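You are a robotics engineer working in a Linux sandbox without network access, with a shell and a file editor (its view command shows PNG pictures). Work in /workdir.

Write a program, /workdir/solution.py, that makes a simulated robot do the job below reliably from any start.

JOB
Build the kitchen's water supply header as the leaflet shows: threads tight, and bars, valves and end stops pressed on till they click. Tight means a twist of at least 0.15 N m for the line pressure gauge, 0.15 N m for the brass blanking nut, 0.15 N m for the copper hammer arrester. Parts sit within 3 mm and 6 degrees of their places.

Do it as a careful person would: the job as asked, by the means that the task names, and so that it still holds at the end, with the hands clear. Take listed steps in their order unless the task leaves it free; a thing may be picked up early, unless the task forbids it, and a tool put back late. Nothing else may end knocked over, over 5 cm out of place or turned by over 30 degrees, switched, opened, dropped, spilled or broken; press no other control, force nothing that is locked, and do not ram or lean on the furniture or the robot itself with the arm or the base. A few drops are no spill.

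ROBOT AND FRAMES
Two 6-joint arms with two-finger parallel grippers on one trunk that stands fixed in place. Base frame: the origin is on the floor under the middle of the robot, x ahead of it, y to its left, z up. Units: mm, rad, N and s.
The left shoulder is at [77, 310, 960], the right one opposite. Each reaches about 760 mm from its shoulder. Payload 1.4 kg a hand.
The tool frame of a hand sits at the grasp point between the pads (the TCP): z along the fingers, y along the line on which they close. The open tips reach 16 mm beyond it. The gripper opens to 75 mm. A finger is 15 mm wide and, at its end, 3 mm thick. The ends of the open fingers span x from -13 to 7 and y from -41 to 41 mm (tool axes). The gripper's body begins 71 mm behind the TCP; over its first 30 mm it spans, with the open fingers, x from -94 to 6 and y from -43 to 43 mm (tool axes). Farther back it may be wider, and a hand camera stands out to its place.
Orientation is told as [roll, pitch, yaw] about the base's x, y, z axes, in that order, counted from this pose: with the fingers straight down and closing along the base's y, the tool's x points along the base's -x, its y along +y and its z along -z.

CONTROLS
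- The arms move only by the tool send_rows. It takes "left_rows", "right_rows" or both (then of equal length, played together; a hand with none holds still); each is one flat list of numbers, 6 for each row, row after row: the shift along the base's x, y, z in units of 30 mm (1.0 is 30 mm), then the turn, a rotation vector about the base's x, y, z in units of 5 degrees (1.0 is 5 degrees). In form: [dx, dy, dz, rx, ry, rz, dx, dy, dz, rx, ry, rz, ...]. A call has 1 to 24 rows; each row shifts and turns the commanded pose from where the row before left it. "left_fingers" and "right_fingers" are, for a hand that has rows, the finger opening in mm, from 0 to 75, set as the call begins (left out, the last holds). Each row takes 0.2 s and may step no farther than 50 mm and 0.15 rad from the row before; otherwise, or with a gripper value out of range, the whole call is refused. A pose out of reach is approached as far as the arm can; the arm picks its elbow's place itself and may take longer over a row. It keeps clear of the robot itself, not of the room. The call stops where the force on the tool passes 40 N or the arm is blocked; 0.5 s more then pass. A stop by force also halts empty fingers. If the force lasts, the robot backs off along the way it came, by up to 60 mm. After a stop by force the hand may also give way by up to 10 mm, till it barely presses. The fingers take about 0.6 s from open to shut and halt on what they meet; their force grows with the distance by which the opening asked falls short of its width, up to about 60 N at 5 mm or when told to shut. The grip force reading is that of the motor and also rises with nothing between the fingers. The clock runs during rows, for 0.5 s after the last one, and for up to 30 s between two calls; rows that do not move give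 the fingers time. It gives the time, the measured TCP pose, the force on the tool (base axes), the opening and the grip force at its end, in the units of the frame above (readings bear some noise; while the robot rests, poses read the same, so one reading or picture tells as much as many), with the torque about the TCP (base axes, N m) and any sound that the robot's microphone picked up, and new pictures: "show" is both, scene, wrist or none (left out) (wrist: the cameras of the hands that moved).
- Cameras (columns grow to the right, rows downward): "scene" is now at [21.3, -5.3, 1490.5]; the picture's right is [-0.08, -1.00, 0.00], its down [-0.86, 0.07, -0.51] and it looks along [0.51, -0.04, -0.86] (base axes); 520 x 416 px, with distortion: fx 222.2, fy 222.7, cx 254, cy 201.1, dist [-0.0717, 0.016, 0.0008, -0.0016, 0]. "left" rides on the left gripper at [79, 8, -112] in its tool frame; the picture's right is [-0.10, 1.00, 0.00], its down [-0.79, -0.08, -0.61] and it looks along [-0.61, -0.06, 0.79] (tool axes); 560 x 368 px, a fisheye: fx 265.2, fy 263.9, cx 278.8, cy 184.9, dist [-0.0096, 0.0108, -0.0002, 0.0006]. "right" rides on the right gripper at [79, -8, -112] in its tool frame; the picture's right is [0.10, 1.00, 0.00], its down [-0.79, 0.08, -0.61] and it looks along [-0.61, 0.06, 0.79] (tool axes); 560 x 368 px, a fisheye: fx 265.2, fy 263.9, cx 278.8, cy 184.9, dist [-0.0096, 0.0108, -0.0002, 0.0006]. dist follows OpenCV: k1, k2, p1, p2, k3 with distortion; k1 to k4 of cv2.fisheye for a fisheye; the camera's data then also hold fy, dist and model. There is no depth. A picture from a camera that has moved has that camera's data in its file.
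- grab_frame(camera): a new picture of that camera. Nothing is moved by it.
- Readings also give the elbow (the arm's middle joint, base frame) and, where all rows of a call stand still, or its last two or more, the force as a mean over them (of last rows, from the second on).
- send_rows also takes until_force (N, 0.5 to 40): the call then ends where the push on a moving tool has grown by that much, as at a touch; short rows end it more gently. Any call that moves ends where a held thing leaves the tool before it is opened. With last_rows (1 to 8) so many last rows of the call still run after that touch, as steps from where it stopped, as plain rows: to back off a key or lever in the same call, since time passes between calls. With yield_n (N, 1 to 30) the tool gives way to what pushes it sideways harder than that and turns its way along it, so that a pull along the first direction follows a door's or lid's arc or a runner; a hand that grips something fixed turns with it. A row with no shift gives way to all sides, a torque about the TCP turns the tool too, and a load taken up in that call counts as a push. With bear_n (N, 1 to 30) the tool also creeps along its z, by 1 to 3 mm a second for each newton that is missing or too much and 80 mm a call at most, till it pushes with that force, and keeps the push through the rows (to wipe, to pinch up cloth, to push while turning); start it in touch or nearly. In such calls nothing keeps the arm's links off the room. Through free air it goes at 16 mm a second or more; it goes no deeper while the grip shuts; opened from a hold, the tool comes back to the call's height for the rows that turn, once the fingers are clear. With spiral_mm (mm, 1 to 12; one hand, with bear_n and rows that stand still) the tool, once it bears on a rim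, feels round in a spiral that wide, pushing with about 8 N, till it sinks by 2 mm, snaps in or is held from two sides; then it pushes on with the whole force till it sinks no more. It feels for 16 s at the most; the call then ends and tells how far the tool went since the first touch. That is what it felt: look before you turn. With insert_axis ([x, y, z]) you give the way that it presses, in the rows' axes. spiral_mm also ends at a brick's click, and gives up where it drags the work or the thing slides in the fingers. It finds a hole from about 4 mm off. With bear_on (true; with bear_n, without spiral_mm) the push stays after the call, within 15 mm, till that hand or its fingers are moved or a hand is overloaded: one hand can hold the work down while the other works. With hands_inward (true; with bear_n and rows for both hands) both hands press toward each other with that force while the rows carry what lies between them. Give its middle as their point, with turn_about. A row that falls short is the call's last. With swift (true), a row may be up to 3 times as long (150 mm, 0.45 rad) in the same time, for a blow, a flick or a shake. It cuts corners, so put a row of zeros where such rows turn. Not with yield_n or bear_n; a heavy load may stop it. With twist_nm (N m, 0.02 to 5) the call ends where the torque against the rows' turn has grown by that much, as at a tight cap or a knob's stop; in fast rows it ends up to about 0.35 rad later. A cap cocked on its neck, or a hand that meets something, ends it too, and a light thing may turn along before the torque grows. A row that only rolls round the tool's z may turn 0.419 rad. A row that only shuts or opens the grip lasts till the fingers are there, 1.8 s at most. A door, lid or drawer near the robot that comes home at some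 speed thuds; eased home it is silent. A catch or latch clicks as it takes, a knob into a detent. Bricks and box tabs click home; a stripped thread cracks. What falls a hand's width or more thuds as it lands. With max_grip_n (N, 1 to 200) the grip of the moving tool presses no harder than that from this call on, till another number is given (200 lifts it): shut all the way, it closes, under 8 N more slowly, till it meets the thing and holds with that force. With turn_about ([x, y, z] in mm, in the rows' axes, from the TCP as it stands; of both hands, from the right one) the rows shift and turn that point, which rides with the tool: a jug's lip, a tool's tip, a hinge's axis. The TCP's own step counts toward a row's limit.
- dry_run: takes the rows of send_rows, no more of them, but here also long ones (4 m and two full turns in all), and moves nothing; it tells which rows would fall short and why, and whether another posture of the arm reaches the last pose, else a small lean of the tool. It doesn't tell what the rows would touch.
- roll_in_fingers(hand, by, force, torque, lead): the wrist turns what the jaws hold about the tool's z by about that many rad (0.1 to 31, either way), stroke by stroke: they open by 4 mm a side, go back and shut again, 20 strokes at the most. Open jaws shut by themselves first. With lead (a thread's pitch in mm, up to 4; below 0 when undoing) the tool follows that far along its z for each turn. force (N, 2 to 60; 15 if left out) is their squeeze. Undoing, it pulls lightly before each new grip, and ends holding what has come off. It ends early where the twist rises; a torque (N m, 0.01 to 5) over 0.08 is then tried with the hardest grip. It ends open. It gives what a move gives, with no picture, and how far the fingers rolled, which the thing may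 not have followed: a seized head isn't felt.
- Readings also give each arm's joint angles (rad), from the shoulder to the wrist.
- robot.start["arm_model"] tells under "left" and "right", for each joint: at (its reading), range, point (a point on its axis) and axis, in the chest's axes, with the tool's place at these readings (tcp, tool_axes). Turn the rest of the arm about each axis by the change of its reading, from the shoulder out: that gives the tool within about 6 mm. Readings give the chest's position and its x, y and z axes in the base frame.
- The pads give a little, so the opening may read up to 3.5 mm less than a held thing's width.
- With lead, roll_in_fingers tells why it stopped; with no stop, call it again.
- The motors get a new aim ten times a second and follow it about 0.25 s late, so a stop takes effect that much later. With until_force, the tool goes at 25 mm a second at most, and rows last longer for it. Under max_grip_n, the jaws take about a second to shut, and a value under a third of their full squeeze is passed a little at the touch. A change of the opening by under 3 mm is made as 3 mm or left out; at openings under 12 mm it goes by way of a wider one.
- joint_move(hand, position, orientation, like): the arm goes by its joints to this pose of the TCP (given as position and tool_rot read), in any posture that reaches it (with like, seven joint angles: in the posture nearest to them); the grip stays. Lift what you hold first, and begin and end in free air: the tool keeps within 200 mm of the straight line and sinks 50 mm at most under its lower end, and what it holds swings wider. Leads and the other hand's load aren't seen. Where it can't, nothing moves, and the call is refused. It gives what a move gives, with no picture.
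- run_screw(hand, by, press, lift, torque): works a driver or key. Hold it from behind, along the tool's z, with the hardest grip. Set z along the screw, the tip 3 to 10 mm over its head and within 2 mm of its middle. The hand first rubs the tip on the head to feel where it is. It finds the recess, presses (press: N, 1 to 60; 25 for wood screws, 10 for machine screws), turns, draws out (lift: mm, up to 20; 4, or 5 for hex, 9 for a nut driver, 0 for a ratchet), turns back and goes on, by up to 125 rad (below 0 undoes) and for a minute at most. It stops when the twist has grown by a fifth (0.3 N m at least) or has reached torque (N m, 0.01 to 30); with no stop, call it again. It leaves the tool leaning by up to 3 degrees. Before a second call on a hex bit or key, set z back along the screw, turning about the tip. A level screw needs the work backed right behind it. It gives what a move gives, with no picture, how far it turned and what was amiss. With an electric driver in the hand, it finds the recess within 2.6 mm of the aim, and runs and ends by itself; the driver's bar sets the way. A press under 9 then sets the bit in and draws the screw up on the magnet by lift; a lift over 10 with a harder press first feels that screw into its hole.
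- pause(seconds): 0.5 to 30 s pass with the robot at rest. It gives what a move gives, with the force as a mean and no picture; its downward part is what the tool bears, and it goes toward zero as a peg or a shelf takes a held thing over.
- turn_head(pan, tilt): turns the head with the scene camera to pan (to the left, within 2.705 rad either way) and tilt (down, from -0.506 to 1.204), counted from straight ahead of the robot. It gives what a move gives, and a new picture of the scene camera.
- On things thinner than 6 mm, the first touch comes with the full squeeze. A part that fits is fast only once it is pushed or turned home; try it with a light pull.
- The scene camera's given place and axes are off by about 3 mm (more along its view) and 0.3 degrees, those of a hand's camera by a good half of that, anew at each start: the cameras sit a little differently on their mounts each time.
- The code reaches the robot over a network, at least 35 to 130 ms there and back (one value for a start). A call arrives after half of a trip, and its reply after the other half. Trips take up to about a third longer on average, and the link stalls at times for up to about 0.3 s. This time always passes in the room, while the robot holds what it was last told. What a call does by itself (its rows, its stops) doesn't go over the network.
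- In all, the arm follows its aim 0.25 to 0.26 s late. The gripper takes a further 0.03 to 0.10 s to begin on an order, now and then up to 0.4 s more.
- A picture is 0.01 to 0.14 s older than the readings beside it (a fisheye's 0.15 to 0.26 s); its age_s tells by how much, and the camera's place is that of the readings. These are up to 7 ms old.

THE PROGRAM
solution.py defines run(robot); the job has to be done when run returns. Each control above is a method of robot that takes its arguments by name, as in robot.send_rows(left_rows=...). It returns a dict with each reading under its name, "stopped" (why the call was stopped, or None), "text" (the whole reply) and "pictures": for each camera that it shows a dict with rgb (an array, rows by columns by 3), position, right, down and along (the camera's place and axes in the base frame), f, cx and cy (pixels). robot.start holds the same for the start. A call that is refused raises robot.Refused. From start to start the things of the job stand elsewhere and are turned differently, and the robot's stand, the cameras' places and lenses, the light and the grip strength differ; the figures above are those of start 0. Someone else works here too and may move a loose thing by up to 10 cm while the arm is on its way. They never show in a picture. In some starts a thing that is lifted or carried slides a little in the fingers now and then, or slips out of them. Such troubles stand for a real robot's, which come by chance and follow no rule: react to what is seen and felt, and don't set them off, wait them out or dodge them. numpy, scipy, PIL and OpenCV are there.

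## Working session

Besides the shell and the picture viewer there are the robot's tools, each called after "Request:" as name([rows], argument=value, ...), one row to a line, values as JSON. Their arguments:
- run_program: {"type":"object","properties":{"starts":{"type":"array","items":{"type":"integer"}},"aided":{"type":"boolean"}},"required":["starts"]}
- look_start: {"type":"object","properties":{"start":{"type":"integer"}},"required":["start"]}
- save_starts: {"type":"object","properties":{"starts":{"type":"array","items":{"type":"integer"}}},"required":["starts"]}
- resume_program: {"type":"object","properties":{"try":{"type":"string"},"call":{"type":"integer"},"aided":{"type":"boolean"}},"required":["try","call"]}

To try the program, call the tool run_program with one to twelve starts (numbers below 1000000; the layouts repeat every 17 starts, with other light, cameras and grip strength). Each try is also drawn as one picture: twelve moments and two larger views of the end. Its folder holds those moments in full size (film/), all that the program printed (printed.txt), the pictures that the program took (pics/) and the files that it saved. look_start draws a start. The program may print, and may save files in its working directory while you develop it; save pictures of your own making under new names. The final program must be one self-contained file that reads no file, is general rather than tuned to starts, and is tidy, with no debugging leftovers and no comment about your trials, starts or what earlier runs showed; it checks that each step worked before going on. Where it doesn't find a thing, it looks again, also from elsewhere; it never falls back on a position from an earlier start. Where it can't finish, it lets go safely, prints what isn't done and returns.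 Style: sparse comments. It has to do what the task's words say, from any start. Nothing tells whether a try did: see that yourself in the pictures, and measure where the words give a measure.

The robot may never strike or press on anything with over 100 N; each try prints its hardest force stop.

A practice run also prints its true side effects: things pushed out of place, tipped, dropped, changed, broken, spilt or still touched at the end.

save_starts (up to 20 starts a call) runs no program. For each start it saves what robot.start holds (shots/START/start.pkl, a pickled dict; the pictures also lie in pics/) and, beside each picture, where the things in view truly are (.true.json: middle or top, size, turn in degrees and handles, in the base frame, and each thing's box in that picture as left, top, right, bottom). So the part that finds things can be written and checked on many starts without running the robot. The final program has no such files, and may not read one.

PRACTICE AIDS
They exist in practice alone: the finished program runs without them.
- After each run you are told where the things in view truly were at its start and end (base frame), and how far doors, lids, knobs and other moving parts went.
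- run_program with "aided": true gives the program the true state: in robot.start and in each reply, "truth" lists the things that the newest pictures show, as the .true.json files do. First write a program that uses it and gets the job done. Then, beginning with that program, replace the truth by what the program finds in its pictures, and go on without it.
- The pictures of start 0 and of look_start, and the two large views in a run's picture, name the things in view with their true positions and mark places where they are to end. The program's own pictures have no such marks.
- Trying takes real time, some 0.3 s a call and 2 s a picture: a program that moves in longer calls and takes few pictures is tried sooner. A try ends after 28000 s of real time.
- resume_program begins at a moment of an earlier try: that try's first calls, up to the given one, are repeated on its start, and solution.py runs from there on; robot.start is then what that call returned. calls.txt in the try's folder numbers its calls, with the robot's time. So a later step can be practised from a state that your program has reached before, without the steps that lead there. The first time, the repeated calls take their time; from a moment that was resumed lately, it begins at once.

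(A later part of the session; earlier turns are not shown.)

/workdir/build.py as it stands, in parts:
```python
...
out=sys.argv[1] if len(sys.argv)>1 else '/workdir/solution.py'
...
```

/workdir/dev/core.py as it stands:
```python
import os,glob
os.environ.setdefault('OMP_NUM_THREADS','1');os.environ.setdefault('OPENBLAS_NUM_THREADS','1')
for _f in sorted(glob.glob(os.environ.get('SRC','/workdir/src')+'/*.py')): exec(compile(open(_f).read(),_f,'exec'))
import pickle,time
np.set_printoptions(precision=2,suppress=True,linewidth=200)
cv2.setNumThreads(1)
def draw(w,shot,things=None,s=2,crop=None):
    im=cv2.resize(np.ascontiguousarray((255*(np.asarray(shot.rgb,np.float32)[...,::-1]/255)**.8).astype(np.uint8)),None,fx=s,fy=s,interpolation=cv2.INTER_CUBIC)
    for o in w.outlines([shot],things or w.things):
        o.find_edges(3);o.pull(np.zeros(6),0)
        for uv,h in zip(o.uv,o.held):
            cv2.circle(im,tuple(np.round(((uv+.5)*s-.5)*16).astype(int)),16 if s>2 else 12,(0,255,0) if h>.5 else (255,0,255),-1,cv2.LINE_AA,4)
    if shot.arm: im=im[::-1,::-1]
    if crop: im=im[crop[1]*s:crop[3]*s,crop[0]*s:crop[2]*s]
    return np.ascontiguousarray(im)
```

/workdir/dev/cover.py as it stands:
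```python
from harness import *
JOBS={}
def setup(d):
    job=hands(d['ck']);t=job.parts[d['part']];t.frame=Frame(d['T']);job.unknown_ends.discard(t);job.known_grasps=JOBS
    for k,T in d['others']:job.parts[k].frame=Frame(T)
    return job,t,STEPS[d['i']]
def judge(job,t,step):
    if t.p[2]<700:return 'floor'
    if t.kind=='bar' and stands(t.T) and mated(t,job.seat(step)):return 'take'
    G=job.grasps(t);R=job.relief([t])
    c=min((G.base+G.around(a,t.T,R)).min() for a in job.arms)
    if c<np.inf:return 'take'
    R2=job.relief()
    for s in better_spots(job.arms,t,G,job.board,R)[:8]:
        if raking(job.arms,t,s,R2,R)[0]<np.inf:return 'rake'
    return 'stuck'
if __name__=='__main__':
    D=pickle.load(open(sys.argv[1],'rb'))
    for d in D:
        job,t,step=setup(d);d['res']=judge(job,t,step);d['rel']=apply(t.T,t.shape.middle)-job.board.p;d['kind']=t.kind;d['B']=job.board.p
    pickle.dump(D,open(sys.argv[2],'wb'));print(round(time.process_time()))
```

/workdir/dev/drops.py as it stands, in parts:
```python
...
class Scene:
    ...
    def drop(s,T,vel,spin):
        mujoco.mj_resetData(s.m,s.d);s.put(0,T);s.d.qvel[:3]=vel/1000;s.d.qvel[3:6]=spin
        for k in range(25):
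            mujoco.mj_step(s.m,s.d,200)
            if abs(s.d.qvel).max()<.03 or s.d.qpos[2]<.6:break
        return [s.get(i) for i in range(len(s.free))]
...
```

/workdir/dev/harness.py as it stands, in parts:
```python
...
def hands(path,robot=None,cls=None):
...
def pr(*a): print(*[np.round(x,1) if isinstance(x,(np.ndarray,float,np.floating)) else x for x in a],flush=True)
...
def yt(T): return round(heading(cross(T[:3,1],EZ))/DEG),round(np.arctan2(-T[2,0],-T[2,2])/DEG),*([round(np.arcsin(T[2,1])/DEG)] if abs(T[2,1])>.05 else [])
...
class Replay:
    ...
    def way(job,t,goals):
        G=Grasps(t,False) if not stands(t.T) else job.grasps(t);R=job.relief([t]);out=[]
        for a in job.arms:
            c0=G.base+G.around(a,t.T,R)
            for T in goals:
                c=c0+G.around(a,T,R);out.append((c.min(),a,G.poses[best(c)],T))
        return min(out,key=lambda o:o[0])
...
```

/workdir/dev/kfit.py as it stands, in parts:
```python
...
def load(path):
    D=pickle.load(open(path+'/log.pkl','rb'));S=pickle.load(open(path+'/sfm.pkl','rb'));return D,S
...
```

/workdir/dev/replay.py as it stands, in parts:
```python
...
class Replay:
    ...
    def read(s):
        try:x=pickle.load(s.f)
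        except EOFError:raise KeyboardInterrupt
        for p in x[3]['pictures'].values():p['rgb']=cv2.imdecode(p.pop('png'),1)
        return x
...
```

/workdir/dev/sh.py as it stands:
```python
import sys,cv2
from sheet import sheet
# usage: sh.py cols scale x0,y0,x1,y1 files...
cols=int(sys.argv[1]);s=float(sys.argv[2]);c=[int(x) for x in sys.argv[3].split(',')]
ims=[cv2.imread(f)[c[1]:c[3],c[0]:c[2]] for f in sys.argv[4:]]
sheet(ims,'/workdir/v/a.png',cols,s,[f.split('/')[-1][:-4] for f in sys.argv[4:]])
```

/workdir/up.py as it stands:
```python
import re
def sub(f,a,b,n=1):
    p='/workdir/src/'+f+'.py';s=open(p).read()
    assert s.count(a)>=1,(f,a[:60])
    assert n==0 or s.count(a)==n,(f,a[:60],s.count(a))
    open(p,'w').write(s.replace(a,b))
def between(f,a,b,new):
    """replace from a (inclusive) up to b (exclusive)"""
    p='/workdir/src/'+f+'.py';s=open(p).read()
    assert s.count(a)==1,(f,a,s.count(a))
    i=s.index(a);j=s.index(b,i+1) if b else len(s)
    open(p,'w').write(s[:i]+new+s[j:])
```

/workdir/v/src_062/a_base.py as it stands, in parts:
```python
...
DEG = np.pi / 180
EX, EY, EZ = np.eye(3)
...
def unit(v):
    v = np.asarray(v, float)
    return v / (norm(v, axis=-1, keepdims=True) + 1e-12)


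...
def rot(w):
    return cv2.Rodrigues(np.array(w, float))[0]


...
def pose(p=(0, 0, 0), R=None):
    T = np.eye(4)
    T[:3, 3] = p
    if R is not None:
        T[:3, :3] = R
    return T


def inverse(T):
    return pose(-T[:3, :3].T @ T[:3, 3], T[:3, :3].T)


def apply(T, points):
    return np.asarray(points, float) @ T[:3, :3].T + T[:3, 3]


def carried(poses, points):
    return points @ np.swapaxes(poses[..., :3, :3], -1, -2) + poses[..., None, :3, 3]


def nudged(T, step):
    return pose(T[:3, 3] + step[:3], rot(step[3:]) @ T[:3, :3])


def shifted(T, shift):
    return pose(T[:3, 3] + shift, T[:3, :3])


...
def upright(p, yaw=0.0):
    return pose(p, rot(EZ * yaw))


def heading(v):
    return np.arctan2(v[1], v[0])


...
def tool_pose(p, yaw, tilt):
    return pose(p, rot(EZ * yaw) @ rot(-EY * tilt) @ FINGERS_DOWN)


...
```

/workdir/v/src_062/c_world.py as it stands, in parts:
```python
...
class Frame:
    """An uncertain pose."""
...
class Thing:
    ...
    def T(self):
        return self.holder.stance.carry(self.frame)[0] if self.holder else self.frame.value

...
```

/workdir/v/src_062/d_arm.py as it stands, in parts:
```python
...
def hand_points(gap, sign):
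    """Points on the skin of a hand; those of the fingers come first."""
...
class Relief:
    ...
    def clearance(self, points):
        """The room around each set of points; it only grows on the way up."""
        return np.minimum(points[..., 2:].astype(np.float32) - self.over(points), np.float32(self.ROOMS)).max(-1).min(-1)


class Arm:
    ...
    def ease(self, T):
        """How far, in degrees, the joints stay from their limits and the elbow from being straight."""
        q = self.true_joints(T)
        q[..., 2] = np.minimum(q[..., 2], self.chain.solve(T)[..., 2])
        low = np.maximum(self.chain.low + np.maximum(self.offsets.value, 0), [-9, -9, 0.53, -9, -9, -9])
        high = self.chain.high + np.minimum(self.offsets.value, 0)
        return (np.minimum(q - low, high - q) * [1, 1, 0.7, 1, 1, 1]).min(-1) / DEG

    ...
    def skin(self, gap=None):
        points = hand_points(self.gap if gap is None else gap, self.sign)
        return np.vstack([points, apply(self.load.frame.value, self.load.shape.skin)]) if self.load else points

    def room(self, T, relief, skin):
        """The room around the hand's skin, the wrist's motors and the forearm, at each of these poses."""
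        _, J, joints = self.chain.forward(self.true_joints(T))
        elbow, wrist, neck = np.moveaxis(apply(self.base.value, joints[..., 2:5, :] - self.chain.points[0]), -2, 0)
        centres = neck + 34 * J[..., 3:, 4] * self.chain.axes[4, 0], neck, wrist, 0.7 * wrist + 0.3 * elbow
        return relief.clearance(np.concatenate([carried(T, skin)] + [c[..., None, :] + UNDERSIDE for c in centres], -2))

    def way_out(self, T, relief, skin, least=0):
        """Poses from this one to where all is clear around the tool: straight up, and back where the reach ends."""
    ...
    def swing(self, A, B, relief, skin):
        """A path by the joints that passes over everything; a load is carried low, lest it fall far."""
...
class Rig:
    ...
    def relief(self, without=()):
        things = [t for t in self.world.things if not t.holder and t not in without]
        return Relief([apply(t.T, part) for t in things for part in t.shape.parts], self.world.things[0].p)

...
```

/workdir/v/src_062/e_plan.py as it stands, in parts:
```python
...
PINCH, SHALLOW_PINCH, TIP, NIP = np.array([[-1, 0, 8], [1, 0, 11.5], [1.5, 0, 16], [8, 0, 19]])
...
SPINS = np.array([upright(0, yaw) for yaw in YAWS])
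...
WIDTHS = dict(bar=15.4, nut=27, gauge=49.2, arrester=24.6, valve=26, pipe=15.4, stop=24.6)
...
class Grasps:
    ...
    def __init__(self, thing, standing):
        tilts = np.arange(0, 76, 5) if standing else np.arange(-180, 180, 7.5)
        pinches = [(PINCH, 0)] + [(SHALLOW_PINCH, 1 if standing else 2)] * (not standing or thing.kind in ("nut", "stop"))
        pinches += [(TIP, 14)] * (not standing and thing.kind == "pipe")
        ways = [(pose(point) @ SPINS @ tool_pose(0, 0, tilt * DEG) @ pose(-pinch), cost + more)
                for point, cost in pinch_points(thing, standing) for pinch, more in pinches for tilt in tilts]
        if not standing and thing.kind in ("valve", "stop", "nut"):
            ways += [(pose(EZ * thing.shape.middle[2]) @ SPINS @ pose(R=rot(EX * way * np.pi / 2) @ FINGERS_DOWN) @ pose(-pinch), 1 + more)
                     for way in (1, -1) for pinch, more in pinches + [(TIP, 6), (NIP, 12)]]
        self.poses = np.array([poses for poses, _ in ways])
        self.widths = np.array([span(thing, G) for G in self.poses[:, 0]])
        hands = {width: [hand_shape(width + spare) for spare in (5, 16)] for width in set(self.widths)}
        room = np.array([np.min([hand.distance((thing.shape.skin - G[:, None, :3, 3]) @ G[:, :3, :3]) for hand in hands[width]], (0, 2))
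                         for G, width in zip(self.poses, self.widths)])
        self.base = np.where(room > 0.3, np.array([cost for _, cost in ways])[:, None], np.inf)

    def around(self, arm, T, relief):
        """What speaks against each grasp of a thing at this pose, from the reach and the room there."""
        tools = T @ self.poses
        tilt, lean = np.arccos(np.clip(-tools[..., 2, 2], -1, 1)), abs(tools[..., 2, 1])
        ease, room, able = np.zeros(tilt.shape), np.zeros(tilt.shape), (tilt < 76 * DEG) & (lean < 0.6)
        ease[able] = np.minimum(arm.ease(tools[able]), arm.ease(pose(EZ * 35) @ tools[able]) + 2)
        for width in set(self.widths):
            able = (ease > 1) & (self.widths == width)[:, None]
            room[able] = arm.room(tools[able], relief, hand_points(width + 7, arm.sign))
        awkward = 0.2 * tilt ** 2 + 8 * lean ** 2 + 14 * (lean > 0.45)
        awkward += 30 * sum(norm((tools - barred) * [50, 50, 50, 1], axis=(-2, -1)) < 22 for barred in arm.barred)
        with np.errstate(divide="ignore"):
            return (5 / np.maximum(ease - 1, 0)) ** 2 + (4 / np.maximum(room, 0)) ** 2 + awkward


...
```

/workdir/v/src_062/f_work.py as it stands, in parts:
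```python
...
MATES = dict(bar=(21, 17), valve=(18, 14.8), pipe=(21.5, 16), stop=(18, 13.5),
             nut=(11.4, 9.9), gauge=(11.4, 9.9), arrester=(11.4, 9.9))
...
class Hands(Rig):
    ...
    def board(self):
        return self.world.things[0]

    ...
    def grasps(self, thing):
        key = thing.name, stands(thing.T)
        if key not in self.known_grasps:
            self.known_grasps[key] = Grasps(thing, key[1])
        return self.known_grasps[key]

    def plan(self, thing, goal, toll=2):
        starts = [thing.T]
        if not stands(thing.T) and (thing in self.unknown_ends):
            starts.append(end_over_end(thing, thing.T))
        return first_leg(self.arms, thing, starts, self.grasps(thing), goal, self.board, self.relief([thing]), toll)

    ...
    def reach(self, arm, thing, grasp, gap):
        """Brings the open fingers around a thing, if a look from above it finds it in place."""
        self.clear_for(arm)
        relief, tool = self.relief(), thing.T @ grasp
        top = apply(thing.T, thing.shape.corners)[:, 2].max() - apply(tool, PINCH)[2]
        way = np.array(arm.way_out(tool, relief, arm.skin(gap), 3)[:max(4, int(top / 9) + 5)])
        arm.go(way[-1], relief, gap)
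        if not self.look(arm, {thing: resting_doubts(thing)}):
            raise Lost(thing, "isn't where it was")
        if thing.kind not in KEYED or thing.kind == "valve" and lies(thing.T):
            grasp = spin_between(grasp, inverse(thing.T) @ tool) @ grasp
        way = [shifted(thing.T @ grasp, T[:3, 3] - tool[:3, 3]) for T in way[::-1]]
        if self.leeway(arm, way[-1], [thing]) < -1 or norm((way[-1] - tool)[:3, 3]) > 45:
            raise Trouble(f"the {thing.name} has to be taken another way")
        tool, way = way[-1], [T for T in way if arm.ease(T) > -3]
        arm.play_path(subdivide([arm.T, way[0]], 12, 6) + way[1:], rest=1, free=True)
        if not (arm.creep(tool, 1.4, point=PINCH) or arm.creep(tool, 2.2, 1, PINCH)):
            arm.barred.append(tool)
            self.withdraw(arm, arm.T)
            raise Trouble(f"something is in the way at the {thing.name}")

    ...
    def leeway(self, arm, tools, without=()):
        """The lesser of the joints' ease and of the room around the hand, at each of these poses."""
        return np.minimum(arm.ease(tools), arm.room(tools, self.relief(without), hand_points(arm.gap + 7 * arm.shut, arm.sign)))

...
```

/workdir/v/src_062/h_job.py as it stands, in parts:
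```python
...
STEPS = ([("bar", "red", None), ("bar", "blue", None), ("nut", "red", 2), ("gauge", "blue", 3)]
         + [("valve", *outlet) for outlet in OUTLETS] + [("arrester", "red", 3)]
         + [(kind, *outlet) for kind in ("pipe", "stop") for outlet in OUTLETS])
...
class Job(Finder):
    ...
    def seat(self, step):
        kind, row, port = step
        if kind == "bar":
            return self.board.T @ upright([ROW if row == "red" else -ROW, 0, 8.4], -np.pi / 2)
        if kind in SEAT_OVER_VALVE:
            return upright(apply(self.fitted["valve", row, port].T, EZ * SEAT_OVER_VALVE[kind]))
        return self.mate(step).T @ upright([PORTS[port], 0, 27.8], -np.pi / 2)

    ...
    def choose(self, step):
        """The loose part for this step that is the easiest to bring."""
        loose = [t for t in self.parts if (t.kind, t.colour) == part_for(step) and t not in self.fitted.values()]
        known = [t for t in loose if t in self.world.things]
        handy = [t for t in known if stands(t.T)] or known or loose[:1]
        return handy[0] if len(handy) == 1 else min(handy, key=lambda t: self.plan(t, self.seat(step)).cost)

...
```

```bash
cd /workdir/dev; while pgrep -f cover.py >/dev/null; do sleep 3; done; cat /tmp/o1.txt; python3 covplot.py /tmp/cv1.pkl /tmp/cv2.pkl
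```

```text
367
bar {'take': 157, 'stuck': 10, 'rake': 1}
nut {'rake': 7, 'take': 66, 'stuck': 11}
gauge {'take': 78, 'rake': 2, 'stuck': 1, 'floor': 3}
valve {'stuck': 19, 'take': 359, 'floor': 34, 'rake': 8}
arrester {'stuck': 34, 'take': 49, 'rake': 1}
pipe {'take': 305, 'stuck': 91, 'rake': 7, 'floor': 17}
stop {'take': 332, 'stuck': 64, 'floor': 12, 'rake': 12}
{'take': 1346, 'stuck': 230, 'rake': 38, 'floor': 66}
```

View /workdir/v/a.png

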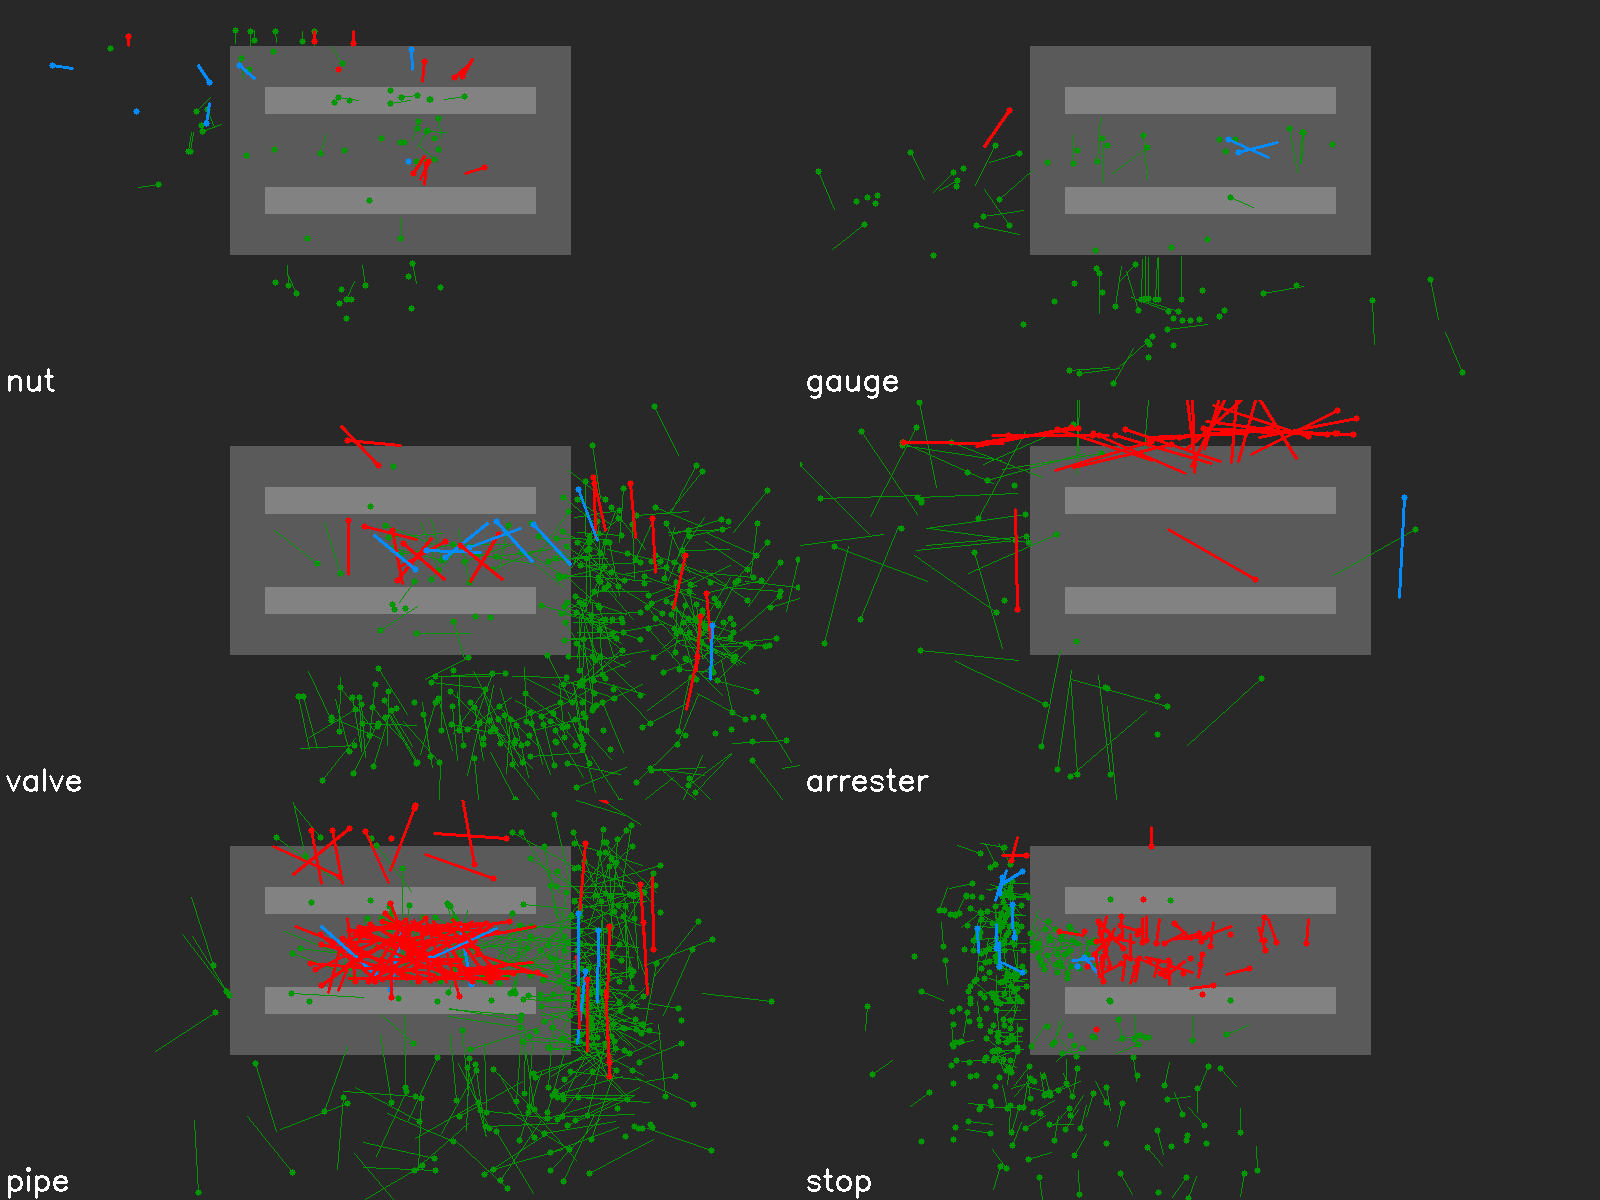

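```bash
cd /workdir; cat > /tmp/e1.py <<'EOF'
from up import *
sub('e_plan','''        pinches += [(TIP, 14)] * (not standing and thing.kind == "pipe")
        ways = [(pose(point) @ SPINS @ tool_pose(0, 0, tilt * DEG) @ pose(-pinch), cost + more)
                for point, cost in pinch_points(thing, standing) for pinch, more in pinches for tilt in tilts]
''','''        ways = [(pose(point) @ SPINS @ tool_pose(0, 0, tilt * DEG) @ pose(-pinch), cost + more)
                for point, cost in pinch_points(thing, standing) for pinch, more in pinches + [(TIP, 14)] * (not standing) for tilt in tilts]
''')
sub('e_plan','''        with np.errstate(divide="ignore"):
            return (5 / np.maximum(ease - 1, 0)) ** 2 + (4 / np.maximum(room, 0)) ** 2 + awkward
''','''        # Where nothing else fits, the fingertips may come down on a ledge beside the thing.
        cramped = np.select([room > 0.8, room > -2], [(4 / np.maximum(room, 0.8)) ** 2, 30 - 6 * room], np.inf)
        with np.errstate(divide="ignore"):
            return (5 / np.maximum(ease - 1, 0)) ** 2 + cramped + awkward
''')
sub('f_work','''        if self.leeway(arm, way[-1], [thing]) < -1 or norm((way[-1] - tool)[:3, 3]) > 45:
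''','''        planned, leeway = self.leeway(arm, np.array([tool, way[-1]]), [thing])
        if leeway < min(planned, 0) - 1 or norm((way[-1] - tool)[:3, 3]) > 45:
''')
EOF
PYTHONPATH=. python3 /tmp/e1.py; cd dev; cat > t91.py <<'EOF'
from cover import *
def why(job,t):
    G=job.grasps(t);rel=job.relief([t]);tools=t.T@G.poses
    tilt,lean=np.arccos(np.clip(-tools[...,2,2],-1,1)),abs(tools[...,2,1])
    for a in job.arms:
      for w in set(G.widths):
        able=(tilt<88*DEG)&np.isfinite(G.base)&(G.widths==w)[:,None];tl=tools[able];ln=lean[able];ti=tilt[able]
        e=np.minimum(a.ease(tl),a.ease(pose(EZ*35)@tl)+2);H=hand_points(w+7,a.sign);room=a.room(tl,rel,H)
        for lim,tm in((.6,76),(1,88)):
            ok=(e>1)&(ln<lim)&(ti<tm*DEG)
            if not ok.any():continue
            i=np.flatnonzero(ok)[room[ok].argmax()]
            P=carried(tl[i],H);c=np.array([rel.clearance(p[None]) for p in P]);k=c.argmin()
            if room[i]>-12:pr('  ',a.side,w,lim,'room',room[i],'ease',e[i],yt(tl[i]),'at',apply(inverse(t.T)@tl[i],TIP),'limit',H[k],P[k]-job.board.p,c[k])
if __name__=='__main__':
  for ck,kind,p,yaw in (('050_start217/ck_18.pkl','stop',(85,197,-5),-19),('050_start217/ck_18.pkl','stop',(85,197,-5),-109),('046_start214/ck_08.pkl','arrester',(115,128,6),-90),('046_start214/ck_08.pkl','arrester',(108,250,-5),-90),('046_start214/ck_08.pkl','arrester',(115,0,6),-90),('046_start214/ck_18.pkl','stop',(41,185,-3),90)):
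    job=hands(ck);step=STEPS[len(job.fitted)];t=job.choose(step)
    t.frame.value=upright(job.board.p+p,yaw*DEG)@pose(0,rot(EY*np.pi/2))@pose(-EZ*t.shape.middle[2])
    tr=[o for o in job.world.things if o.kind=='tray' and o.p[1]>0][0]
    pr(ck,kind,p,judge(job,t,step),job.plan(t,job.seat(step)).cost,'tray',tr.p-job.board.p,heading(tr.T[:3,0])/DEG);why(job,t)
EOF
python3 t91.py; ls ../runs/062_start523/pics/*.png | tail -8; python3 sh.py 3 1 0,0,560,368 $(ls ../runs/062_start523/pics/*left.png | tail -6)
```

```text
050_start217/ck_18.pkl stop (85, 197, -5) take 18.6 tray [-46.6 292.3  -8.7] 5.4
   left 24.6 0.6 room 2.6 ease 40.6 (-19, 45, 10) at [-0.  0. 13.] limit [ 7.  15.8 16. ] [ 86.7 213.6  -6.1] 2.6
   left 24.6 1 room 2.6 ease 40.6 (-19, 45, 10) at [-0.  0. 13.] limit [ 7.  15.8 16. ] [ 86.7 213.6  -6.1] 2.6
050_start217/ck_18.pkl stop (85, 197, -5) take 11.4 tray [-46.6 292.3  -8.7] 5.4
   left 24.6 0.6 room 5.2 ease 21.9 (71, 15, -20) at [-0.  0. 20.] limit [ 7.  18.8 16. ] [ 64.7 190.9 -12.8] 5.2
   left 24.6 1 room 5.2 ease 21.9 (71, 15, -20) at [-0.  0. 20.] limit [ 7.  18.8 16. ] [ 64.7 190.9 -12.8] 5.2
   left 25.9 0.6 room 6.0 ease 42.4 (-19, 50) at [-6.9  1.9 12.9] limit [  7.  -19.4  16. ] [ 77.1 179.1  -2.3] 6.0
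   left 25.9 1 room 6.0 ease 42.4 (-19, 50) at [-6.9  1.9 12.9] limit [  7.  -19.4  16. ] [ 77.1 179.1  -2.3] 6.0
046_start214/ck_08.pkl arrester (115, 128, 6) stuck inf tray [-51.  312.4  -8.5] -7.3
   left 24.6 0.6 room -3.5 ease 23.2 (90, 0, -30) at [-0.  0. 21.] limit [ 7.  18.8 16. ] [ 98.7 153.2  -3.4] -3.5
   left 24.6 1 room -3.5 ease 23.2 (90, 0, -30) at [-0.  0. 21.] limit [ 7.  18.8 16. ] [ 98.7 153.2  -3.4] -3.5
046_start214/ck_08.pkl arrester (108, 250, -5) take 64.9 tray [-51.  312.4  -8.5] -7.3
   left 24.6 0.6 room 0.0 ease 26.4 (90, -8, -30) at [-0. -0. 21.] limit [  7.  -18.8  16. ] [123.9 275.3   5. ] 0.0
   left 24.6 1 room 0.0 ease 26.4 (90, -8, -30) at [-0. -0. 21.] limit [  7.  -18.8  16. ] [123.9 275.3   5. ] 0.0
046_start214/ck_08.pkl arrester (115, 0, 6) stuck inf tray [-51.  312.4  -8.5] -7.3
046_start214/ck_18.pkl stop (41, 185, -3) take 2.5 tray [-51.2 312.4  -8.4] -7.3
   left 24.6 0.6 room 10.0 ease 24.6 (90, -8, -10) at [-0. -0. 16.] limit [ 7.  15.8 16. ] [ 25.3 182.6  -5. ] 10.0
   left 24.6 1 room 10.0 ease 24.6 (90, -8, -10) at [-0. -0. 16.] limit [ 7.  15.8 16. ] [ 25.3 182.6  -5. ] 10.0
   left 25.9 0.6 room 0.1 ease 20.9 (0, 20) at [-5.  -5.1 12.9] limit [  7.  -16.4  16. ] [ 40.9 168.6   0.2] 0.1
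   left 25.9 1 room 0.1 ease 20.9 (0, 20) at [-5.  -5.1 12.9] limit [  7.  -16.4  16. ] [ 40.9 168.6   0.2] 0.1
../runs/062_start523/pics/959_right.png
../runs/062_start523/pics/961_right.png
../runs/062_start523/pics/964_right.png
../runs/062_start523/pics/966_scene.png
../runs/062_start523/pics/968_right.png
../runs/062_start523/pics/970_right.png
../runs/062_start523/pics/973_left.png
../runs/062_start523/pics/975_left.png
```

View /workdir/v/a.png

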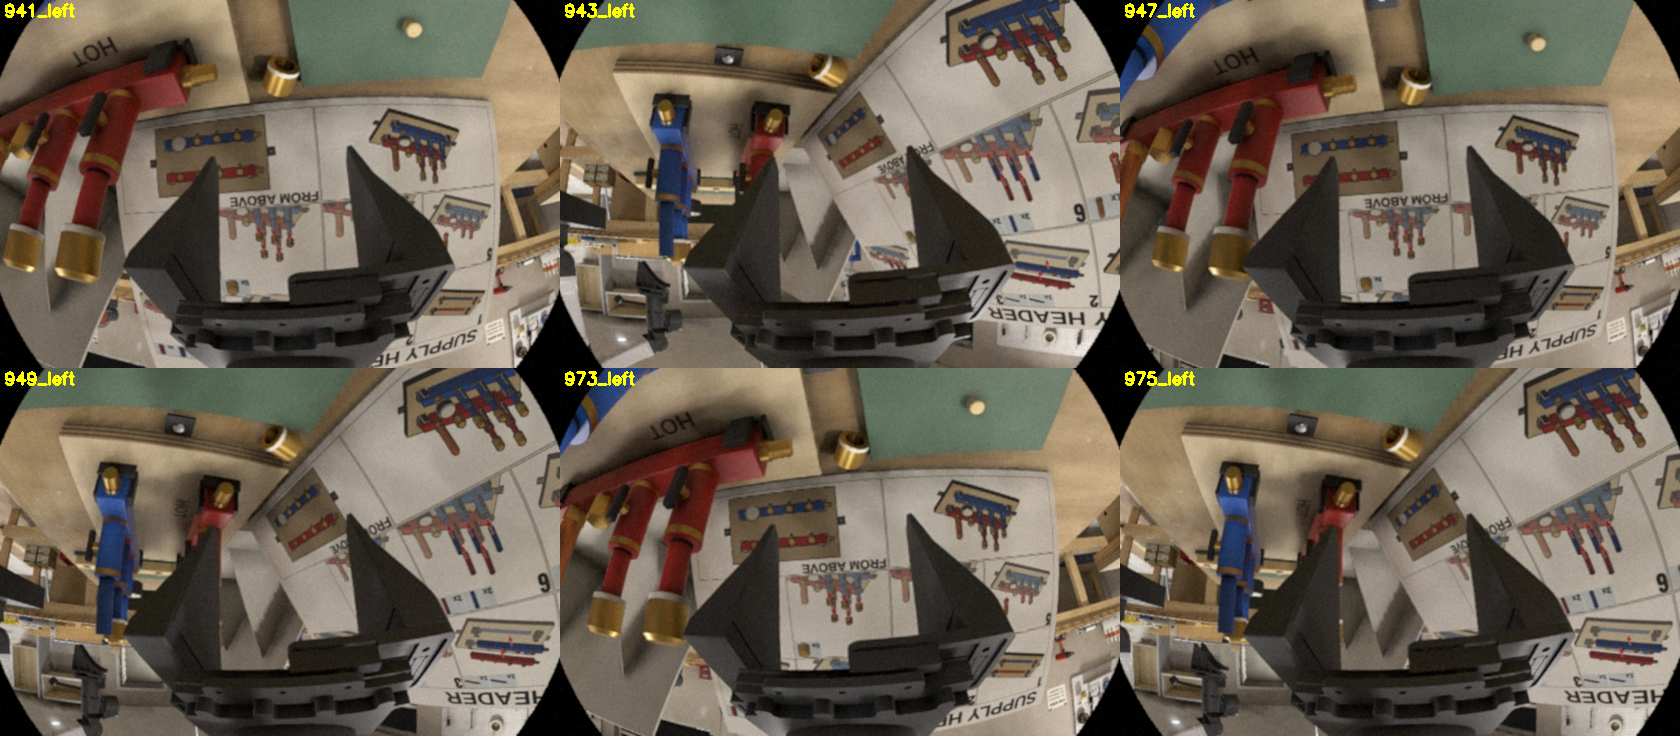

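```bash
cd /workdir/dev; cat > t92.py <<'EOF'
from t91 import *
rng=np.random.default_rng(0)
job=hands('050_start217/ck_18.pkl');step=STEPS[len(job.fitted)];t=job.choose(step)
for k in range(8):
    p=np.array([85,197,-5.])+rng.normal(size=3)*[2,2,.7]*(k>0);yaw=-19+rng.normal()*5*(k>0)
    t.frame.value=upright(job.board.p+p,yaw*DEG)@pose(0,rot(EY*np.pi/2))@pose(-EZ*t.shape.middle[2],rot(EZ*rng.uniform(0,6)))
    L=job.plan(t,job.seat(step));pr(p,yaw,judge(job,t,step),L.cost,yt(L.start@L.grasp),L.final)
    if k<2:why(job,t)
EOF
SRC=/workdir/v/src_062 python3 t92.py; echo; python3 t92.py
```

```text
[ 85. 197.  -5.] -19.0 take 16.5 (-19, 30) False
   left 24.6 0.6 room 1.4 ease 15.1 (-19, 30) at [ 0.7  4.1 21.8] limit [ -9.  -20.3  10. ] [ 92.6 173.    1.4] 1.4
   left 24.6 1 room 1.4 ease 15.1 (-19, 30) at [ 0.7  4.1 21.8] limit [ -9.  -20.3  10. ] [ 92.6 173.    1.4] 1.4
[ 85.7 199.6  -4.3] -22.5 take 17.4 (-23, 30, 11) False
   left 24.6 0.6 room 1.3 ease 20.5 (-23, 30, 11) at [ 2.7  3.2 21.8] limit [ 7.  18.8 16. ] [ 97.1 216.3  -7.4] 1.3
   left 24.6 1 room 1.3 ease 20.5 (-23, 30, 11) at [ 2.7  3.2 21.8] limit [ 7.  18.8 16. ] [ 97.1 216.3  -7.4] 1.3
[ 83.8 197.1  -6.6] -20.1 stuck inf (160, -90, -71) True
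[ 83.5 195.9  -5.2] -16.9 take 26.9 (-17, 45, 5) False
[ 84.7 199.7  -5.5] -17.2 take 3670.7 (-17, 23, 12) False
[ 85.2 195.5  -5.6] -21.3 take 20.9 (-21, 45, 4) False
[ 83.  196.6  -5.1] -16.3 take 17.1 (-16, 38) False
[ 85.7 195.7  -5.1] -15.1 take 15.4 (-15, 45, 3) False

[ 85. 197.  -5.] -19.0 take 16.5 (-19, 30) False
   left 24.6 0.6 room 2.5 ease 32.8 (-19, 38, 10) at [ 0. -0. 13.] limit [ -9.  -20.3  10. ] [ 82.3 174.8   2.6] 2.5
   left 24.6 1 room 2.5 ease 32.8 (-19, 38, 10) at [ 0. -0. 13.] limit [ -9.  -20.3  10. ] [ 82.3 174.8   2.6] 2.5
[ 85.7 199.6  -4.3] -22.5 take 17.4 (-23, 30, 11) False
   left 24.6 0.6 room 4.0 ease 8.9 (-23, 23, 11) at [-0. -0. 13.] limit [ -9.  -20.3  10. ] [ 84.3 176.6   1. ] 4.0
   left 24.6 1 room 4.0 ease 8.9 (-23, 23, 11) at [-0. -0. 13.] limit [ -9.  -20.3  10. ] [ 84.3 176.6   1. ] 4.0
[ 83.8 197.1  -6.6] -20.1 take 23.7 (-20, 45) False
[ 83.5 195.9  -5.2] -16.9 take 23.0 (-17, 30, 5) False
[ 84.7 199.7  -5.5] -17.2 take 21.1 (-17, 30, 12) False
[ 85.2 195.5  -5.6] -21.3 take 20.9 (-21, 45, 4) False
[ 83.  196.6  -5.1] -16.3 take 17.1 (-16, 38) False
[ 85.7 195.7  -5.1] -15.1 take 15.4 (-15, 45, 3) False
```

```bash
cd /workdir/dev; cat > routes.py <<'EOF'
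from drops import *
from cover import JOBS
def quick(job,t):
    if t.p[2]<700:return 'floor'
    G=job.grasps(t);R=job.relief([t]);c=np.inf
    rel=apply(t.T,t.shape.middle)-job.board.p
    if -200<rel[0]<-135 and abs(rel[1])<150:return 'take'
    for a in sorted(job.arms,key=lambda a:-a.sign*t.p[1]):
        c=min(c,(G.base+G.around(a,t.T,R)).min())
        if c<28:return 'take'
    return 'weak' if c<np.inf else 'stuck'
def via(a,T,R,sk,load,xy):
    """the tool's pose, turned with the arm's swivel, that holds the load low over this spot"""
    p=(T@load)[:3,3];s=a.chain.points[0]
    W=upright([*xy,760],heading(np.r_[xy,0]-s)-heading(p-s))@pose(-p)@T
    C=np.array([shifted(W,EZ*h) for h in range(0,250,5)]);ok=(a.room(C,R,sk)>=16)&(a.ease(C)>3)
    return [C[ok.argmax()]] if ok.any() else []
def route(job,a,A,E,R,sk,load,variant):
    up,down=a.way_out(A,R,sk),a.way_out(E,R,sk);B=job.board.p;p,q=(A@load)[:3,3]-B,(E@load)[:3,3]-B;s=np.sign(p[1])
    pts={0:[],1:[(-95,q[1])],2:[(-85,s*170),(-90,q[1])],3:[(-85,s*170),(-90,q[1])] if q[0]<0 else [(50,s*170)]}[variant]
    W=[up[-1]]+sum((via(a,down[-1],R,sk,load,B[:2]+xy) for xy in pts),[])+[down[-1]]
    return up+sum((a.swing(P,Q,R,sk) for P,Q in zip(W,W[1:])),[])+down[::-1]
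if __name__=='__main__':
  rng=np.random.default_rng(int(sys.argv[1]));out=[]
  for run in sys.argv[3:]:
    for i in (2,4,5,9,10,11,12,13,14,15,16,17,18,19):
        ck=f'{run}/ck_%02d.pkl'%(i-1);job=hands(ck);job.known_grasps=JOBS;step=STEPS[i];t=job.choose(step);job.unknown_ends.clear()
        L=job.plan(t,job.seat(step));a=L.arm;R=job.relief([t]);A=t.T@L.grasp;E=shifted(L.end,EZ*(MATES[t.kind][0]+12))@L.grasp
        if not L.final:continue
        S=Scene(job,[t],roll=rng.choice([.0002,.0004]))
        for variant in (0,1,2):
            a.load=Thing(t.kind,t.colour,t.shape,Frame(inverse(L.grasp)));a.gap=WIDTHS[t.kind];sk=a.skin()
            path=[T@inverse(L.grasp) for T in route(job,a,A,E,R,sk,inverse(L.grasp),variant)];a.load=None
            s=np.r_[0,np.cumsum([norm((P-Q)[:3,3]) for P,Q in zip(path,path[1:])])]
            for x in np.arange(rng.uniform(0,40),s[-1],40):
                k=min(np.searchsorted(s,x),len(path)-2);T=path[k];vel=unit((path[k+1]-T)[:3,3])*rng.uniform(40,130)
                t.frame=Frame(S.drop(nudged(T,np.r_[0,0,0,rng.normal(size=3)*.08]),vel,rng.normal(size=3)*1.5)[0])
                out.append(dict(ck=ck,i=i,v=variant,part=job.parts.index(t),T=t.T,frm=T,others=[],res=quick(job,t),rel=apply(t.T,t.shape.middle)-job.board.p,kind=t.kind,B=job.board.p,left=s[-1]-x))
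    print(run,job.board.p,len(out),round(time.process_time()),flush=True)
    pickle.dump(out,open(sys.argv[2],'wb'))
EOF
cat > rsum.py <<'EOF'
from harness import *
D=sum((pickle.load(open(f,'rb')) for f in sys.argv[1:]),[])
for i in sorted({d['i'] for d in D})+[None]:
    print(str(STEPS[i] if i else 'all').ljust(24),end='')
    for v in sorted({d['v'] for d in D}):
        K=[d['res'] for d in D if d['v']==v and i in(None,d['i'])]
        print(f"| v{v} n={len(K):4d} stuck {K.count('stuck'):3d} weak {K.count('weak'):3d} floor {K.count('floor'):2d} ",end='')
    print()
EOF
(timeout 560 python3 routes.py 1 /tmp/ro1.pkl 044_start186 046_start211 046_start214 050_start227 050_start225 > /tmp/o1.txt 2>&1 &) ; timeout 560 python3 routes.py 2 /tmp/ro2.pkl 046_start212 050_start217 050_start230 050_start226 050_start235; while pgrep -f routes.py >/dev/null; do sleep 2; done; tail -3 /tmp/o1.txt; python3 rsum.py /tmp/ro1.pkl /tmp/ro2.pkl
```

```text
046_start212 [591.76  48.92 757.17] 449 52
050_start217 [540.4   47.17 757.27] 989 112
050_start230 [589.85  50.92 757.23] 1420 163
050_start226 [538.5  101.91 757.19] 1923 227
050_start235 [586.17  52.57 757.21] 2407 288
046_start214 [535.84  48.13 757.23] 1526 180
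050_start227 [587.24  -1.86 757.34] 2018 239
050_start225 [542.35 -45.9  757.41] 2476 301
('nut', 'red', 2)       | v0 n= 110 stuck   8 weak   7 floor  0 | v1 n= 153 stuck   3 weak   7 floor  0 | v2 n= 181 stuck   1 weak   3 floor  0 
('valve', 'red', 1)     | v0 n=  56 stuck   7 weak   4 floor  0 | v1 n=  86 stuck   2 weak   3 floor  1 | v2 n=  87 stuck   0 weak   5 floor  1 
('arrester', 'red', 3)  | v0 n= 107 stuck  33 weak  11 floor  0 | v1 n= 141 stuck  15 weak   9 floor  0 | v2 n= 153 stuck   2 weak   3 floor  0 
('pipe', 'red', 1)      | v0 n= 127 stuck  21 weak  11 floor  4 | v1 n= 156 stuck  13 weak   6 floor  2 | v2 n= 165 stuck   9 weak  11 floor  7 
('pipe', 'red', 0)      | v0 n= 145 stuck  42 weak  19 floor  1 | v1 n= 178 stuck  18 weak  15 floor  1 | v2 n= 201 stuck  12 weak   5 floor  6 
('pipe', 'blue', 1)     | v0 n= 111 stuck  10 weak   6 floor  1 | v1 n= 119 stuck   2 weak   0 floor  6 | v2 n= 124 stuck   1 weak   2 floor  2 
('pipe', 'blue', 2)     | v0 n=  90 stuck   6 weak   6 floor  2 | v1 n= 101 stuck   1 weak   3 floor  3 | v2 n= 103 stuck   2 weak   1 floor  1 
('pipe', 'blue', 0)     | v0 n= 147 stuck  30 weak  27 floor  0 | v1 n= 153 stuck  14 weak   8 floor  1 | v2 n= 163 stuck   7 weak   8 floor  3 
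('stop', 'red', 1)      | v0 n=  96 stuck  21 weak   4 floor  0 | v1 n= 155 stuck  30 weak   9 floor  4 | v2 n= 152 stuck  29 weak   6 floor  1 
('stop', 'red', 0)      | v0 n=  87 stuck   5 weak   1 floor  0 | v1 n= 127 stuck  25 weak   7 floor  4 | v2 n= 133 stuck  24 weak  10 floor  0 
('stop', 'blue', 1)     | v0 n=  95 stuck   2 weak   3 floor  6 | v1 n= 106 stuck   2 weak   1 floor  1 | v2 n= 109 stuck   1 weak   0 floor  2 
('stop', 'blue', 2)     | v0 n= 111 stuck  11 weak   4 floor  1 | v1 n= 131 stuck   5 weak   2 floor  6 | v2 n= 139 stuck   1 weak   1 floor  2 
('stop', 'blue', 0)     | v0 n=  76 stuck   1 weak   1 floor  2 | v1 n= 102 stuck   2 weak   0 floor  4 | v2 n= 107 stuck   2 weak   1 floor  1 
all                     | v0 n=1358 stuck 197 weak 104 floor 17 | v1 n=1708 stuck 132 weak  70 floor 33 | v2 n=1817 stuck  91 weak  56 floor 26 
```

```bash
cd /workdir/dev; python3 - <<'EOF'
s=open('routes.py').read()
s=s.replace("3:[(-85,s*170),(-90,q[1])] if q[0]<0 else [(50,s*170)]}","3:[(-135,s*190),(-135,q[1])],4:[(-90,s*190),(-90,q[1])] if q[0]<0 else [(0,s*190)] if s*q[1]>0 else [(-90,s*190),(-90,q[1])],5:[(-50,s*190)] if q[0]<0 else [(50,s*190)]}")
s=s.replace("for variant in (0,1,2)","for variant in (0,3,4,5)").replace("[.0002,.0004]","[.0001,.0002]")
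open('routes2.py','w').write(s)
EOF
(timeout 560 python3 routes2.py 3 /tmp/ro3.pkl 044_start186 046_start211 046_start214 050_start227 050_start225 > /tmp/o1.txt 2>&1 &) ; timeout 560 python3 routes2.py 4 /tmp/ro4.pkl 046_start212 050_start217 050_start230 050_start226 050_start235; while pgrep -f routes2.py >/dev/null; do sleep 2; done; tail -1 /tmp/o1.txt; python3 rsum.py /tmp/ro3.pkl /tmp/ro4.pkl
```

```text
046_start212 [591.76  48.92 757.17] 652 70
050_start217 [540.4   47.17 757.27] 1387 145
050_start230 [589.85  50.92 757.23] 1989 216
050_start226 [538.5  101.91 757.19] 2660 307
050_start235 [586.17  52.57 757.21] 3335 399
050_start225 [542.35 -45.9  757.41] 3424 414
('nut', 'red', 2)       | v0 n= 112 stuck   5 weak   7 floor  0 | v3 n= 210 stuck   1 weak   4 floor  0 | v4 n= 188 stuck   1 weak   0 floor  0 | v5 n= 140 stuck  19 weak   8 floor  0 
('valve', 'red', 1)     | v0 n=  57 stuck   7 weak   6 floor  0 | v3 n=  98 stuck   1 weak   4 floor  3 | v4 n=  88 stuck   2 weak   2 floor  1 | v5 n=  65 stuck  10 weak  10 floor  3 
('arrester', 'red', 3)  | v0 n= 107 stuck  32 weak  16 floor  0 | v3 n= 175 stuck   5 weak   6 floor  2 | v4 n= 150 stuck   7 weak   4 floor  0 | v5 n= 110 stuck  30 weak  12 floor  0 
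('pipe', 'red', 1)      | v0 n= 128 stuck  25 weak   9 floor  4 | v3 n= 180 stuck  18 weak   8 floor 22 | v4 n= 169 stuck  15 weak   8 floor 14 | v5 n= 130 stuck  18 weak  16 floor  5 
('pipe', 'red', 0)      | v0 n= 146 stuck  41 weak  18 floor  0 | v3 n= 238 stuck   6 weak  13 floor 14 | v4 n= 206 stuck   5 weak   7 floor 18 | v5 n= 156 stuck  49 weak  17 floor  0 
('pipe', 'blue', 1)     | v0 n= 109 stuck  10 weak   5 floor 12 | v3 n= 148 stuck   0 weak   3 floor 21 | v4 n= 128 stuck   2 weak   4 floor  9 | v5 n= 125 stuck  16 weak   7 floor  0 
('pipe', 'blue', 2)     | v0 n=  91 stuck   4 weak   6 floor  6 | v3 n= 143 stuck   3 weak   0 floor 14 | v4 n= 110 stuck   5 weak   2 floor 12 | v5 n=  96 stuck   7 weak   3 floor  2 
('pipe', 'blue', 0)     | v0 n= 147 stuck  33 weak  22 floor  4 | v3 n= 193 stuck   5 weak   5 floor 18 | v4 n= 168 stuck   5 weak   5 floor 19 | v5 n= 158 stuck  15 weak  15 floor  4 
('stop', 'red', 1)      | v0 n=  97 stuck  18 weak   6 floor  0 | v3 n= 184 stuck  32 weak   2 floor 12 | v4 n= 104 stuck  27 weak   7 floor  0 | v5 n= 102 stuck  15 weak  12 floor  0 
('stop', 'red', 0)      | v0 n=  87 stuck   4 weak   2 floor  1 | v3 n= 163 stuck  24 weak  13 floor  7 | v4 n=  93 stuck   8 weak   4 floor  0 | v5 n= 100 stuck   9 weak   6 floor  0 
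('stop', 'blue', 1)     | v0 n=  95 stuck   0 weak   3 floor 14 | v3 n= 129 stuck   3 weak   0 floor  3 | v4 n= 108 stuck   3 weak   0 floor  4 | v5 n= 104 stuck   4 weak   2 floor  6 
('stop', 'blue', 2)     | v0 n= 109 stuck  13 weak   8 floor  9 | v3 n= 163 stuck   4 weak   2 floor  7 | v4 n= 132 stuck   1 weak   2 floor  7 | v5 n= 128 stuck  10 weak   5 floor 14 
('stop', 'blue', 0)     | v0 n=  77 stuck   5 weak   3 floor  3 | v3 n= 120 stuck   0 weak   0 floor  6 | v4 n= 104 stuck   0 weak   2 floor  7 | v5 n=  91 stuck   1 weak   2 floor  6 
all                     | v0 n=1362 stuck 197 weak 111 floor 53 | v3 n=2144 stuck 102 weak  60 floor 129 | v4 n=1748 stuck  81 weak  47 floor 91 | v5 n=1505 stuck 203 weak 115 floor 40 
```

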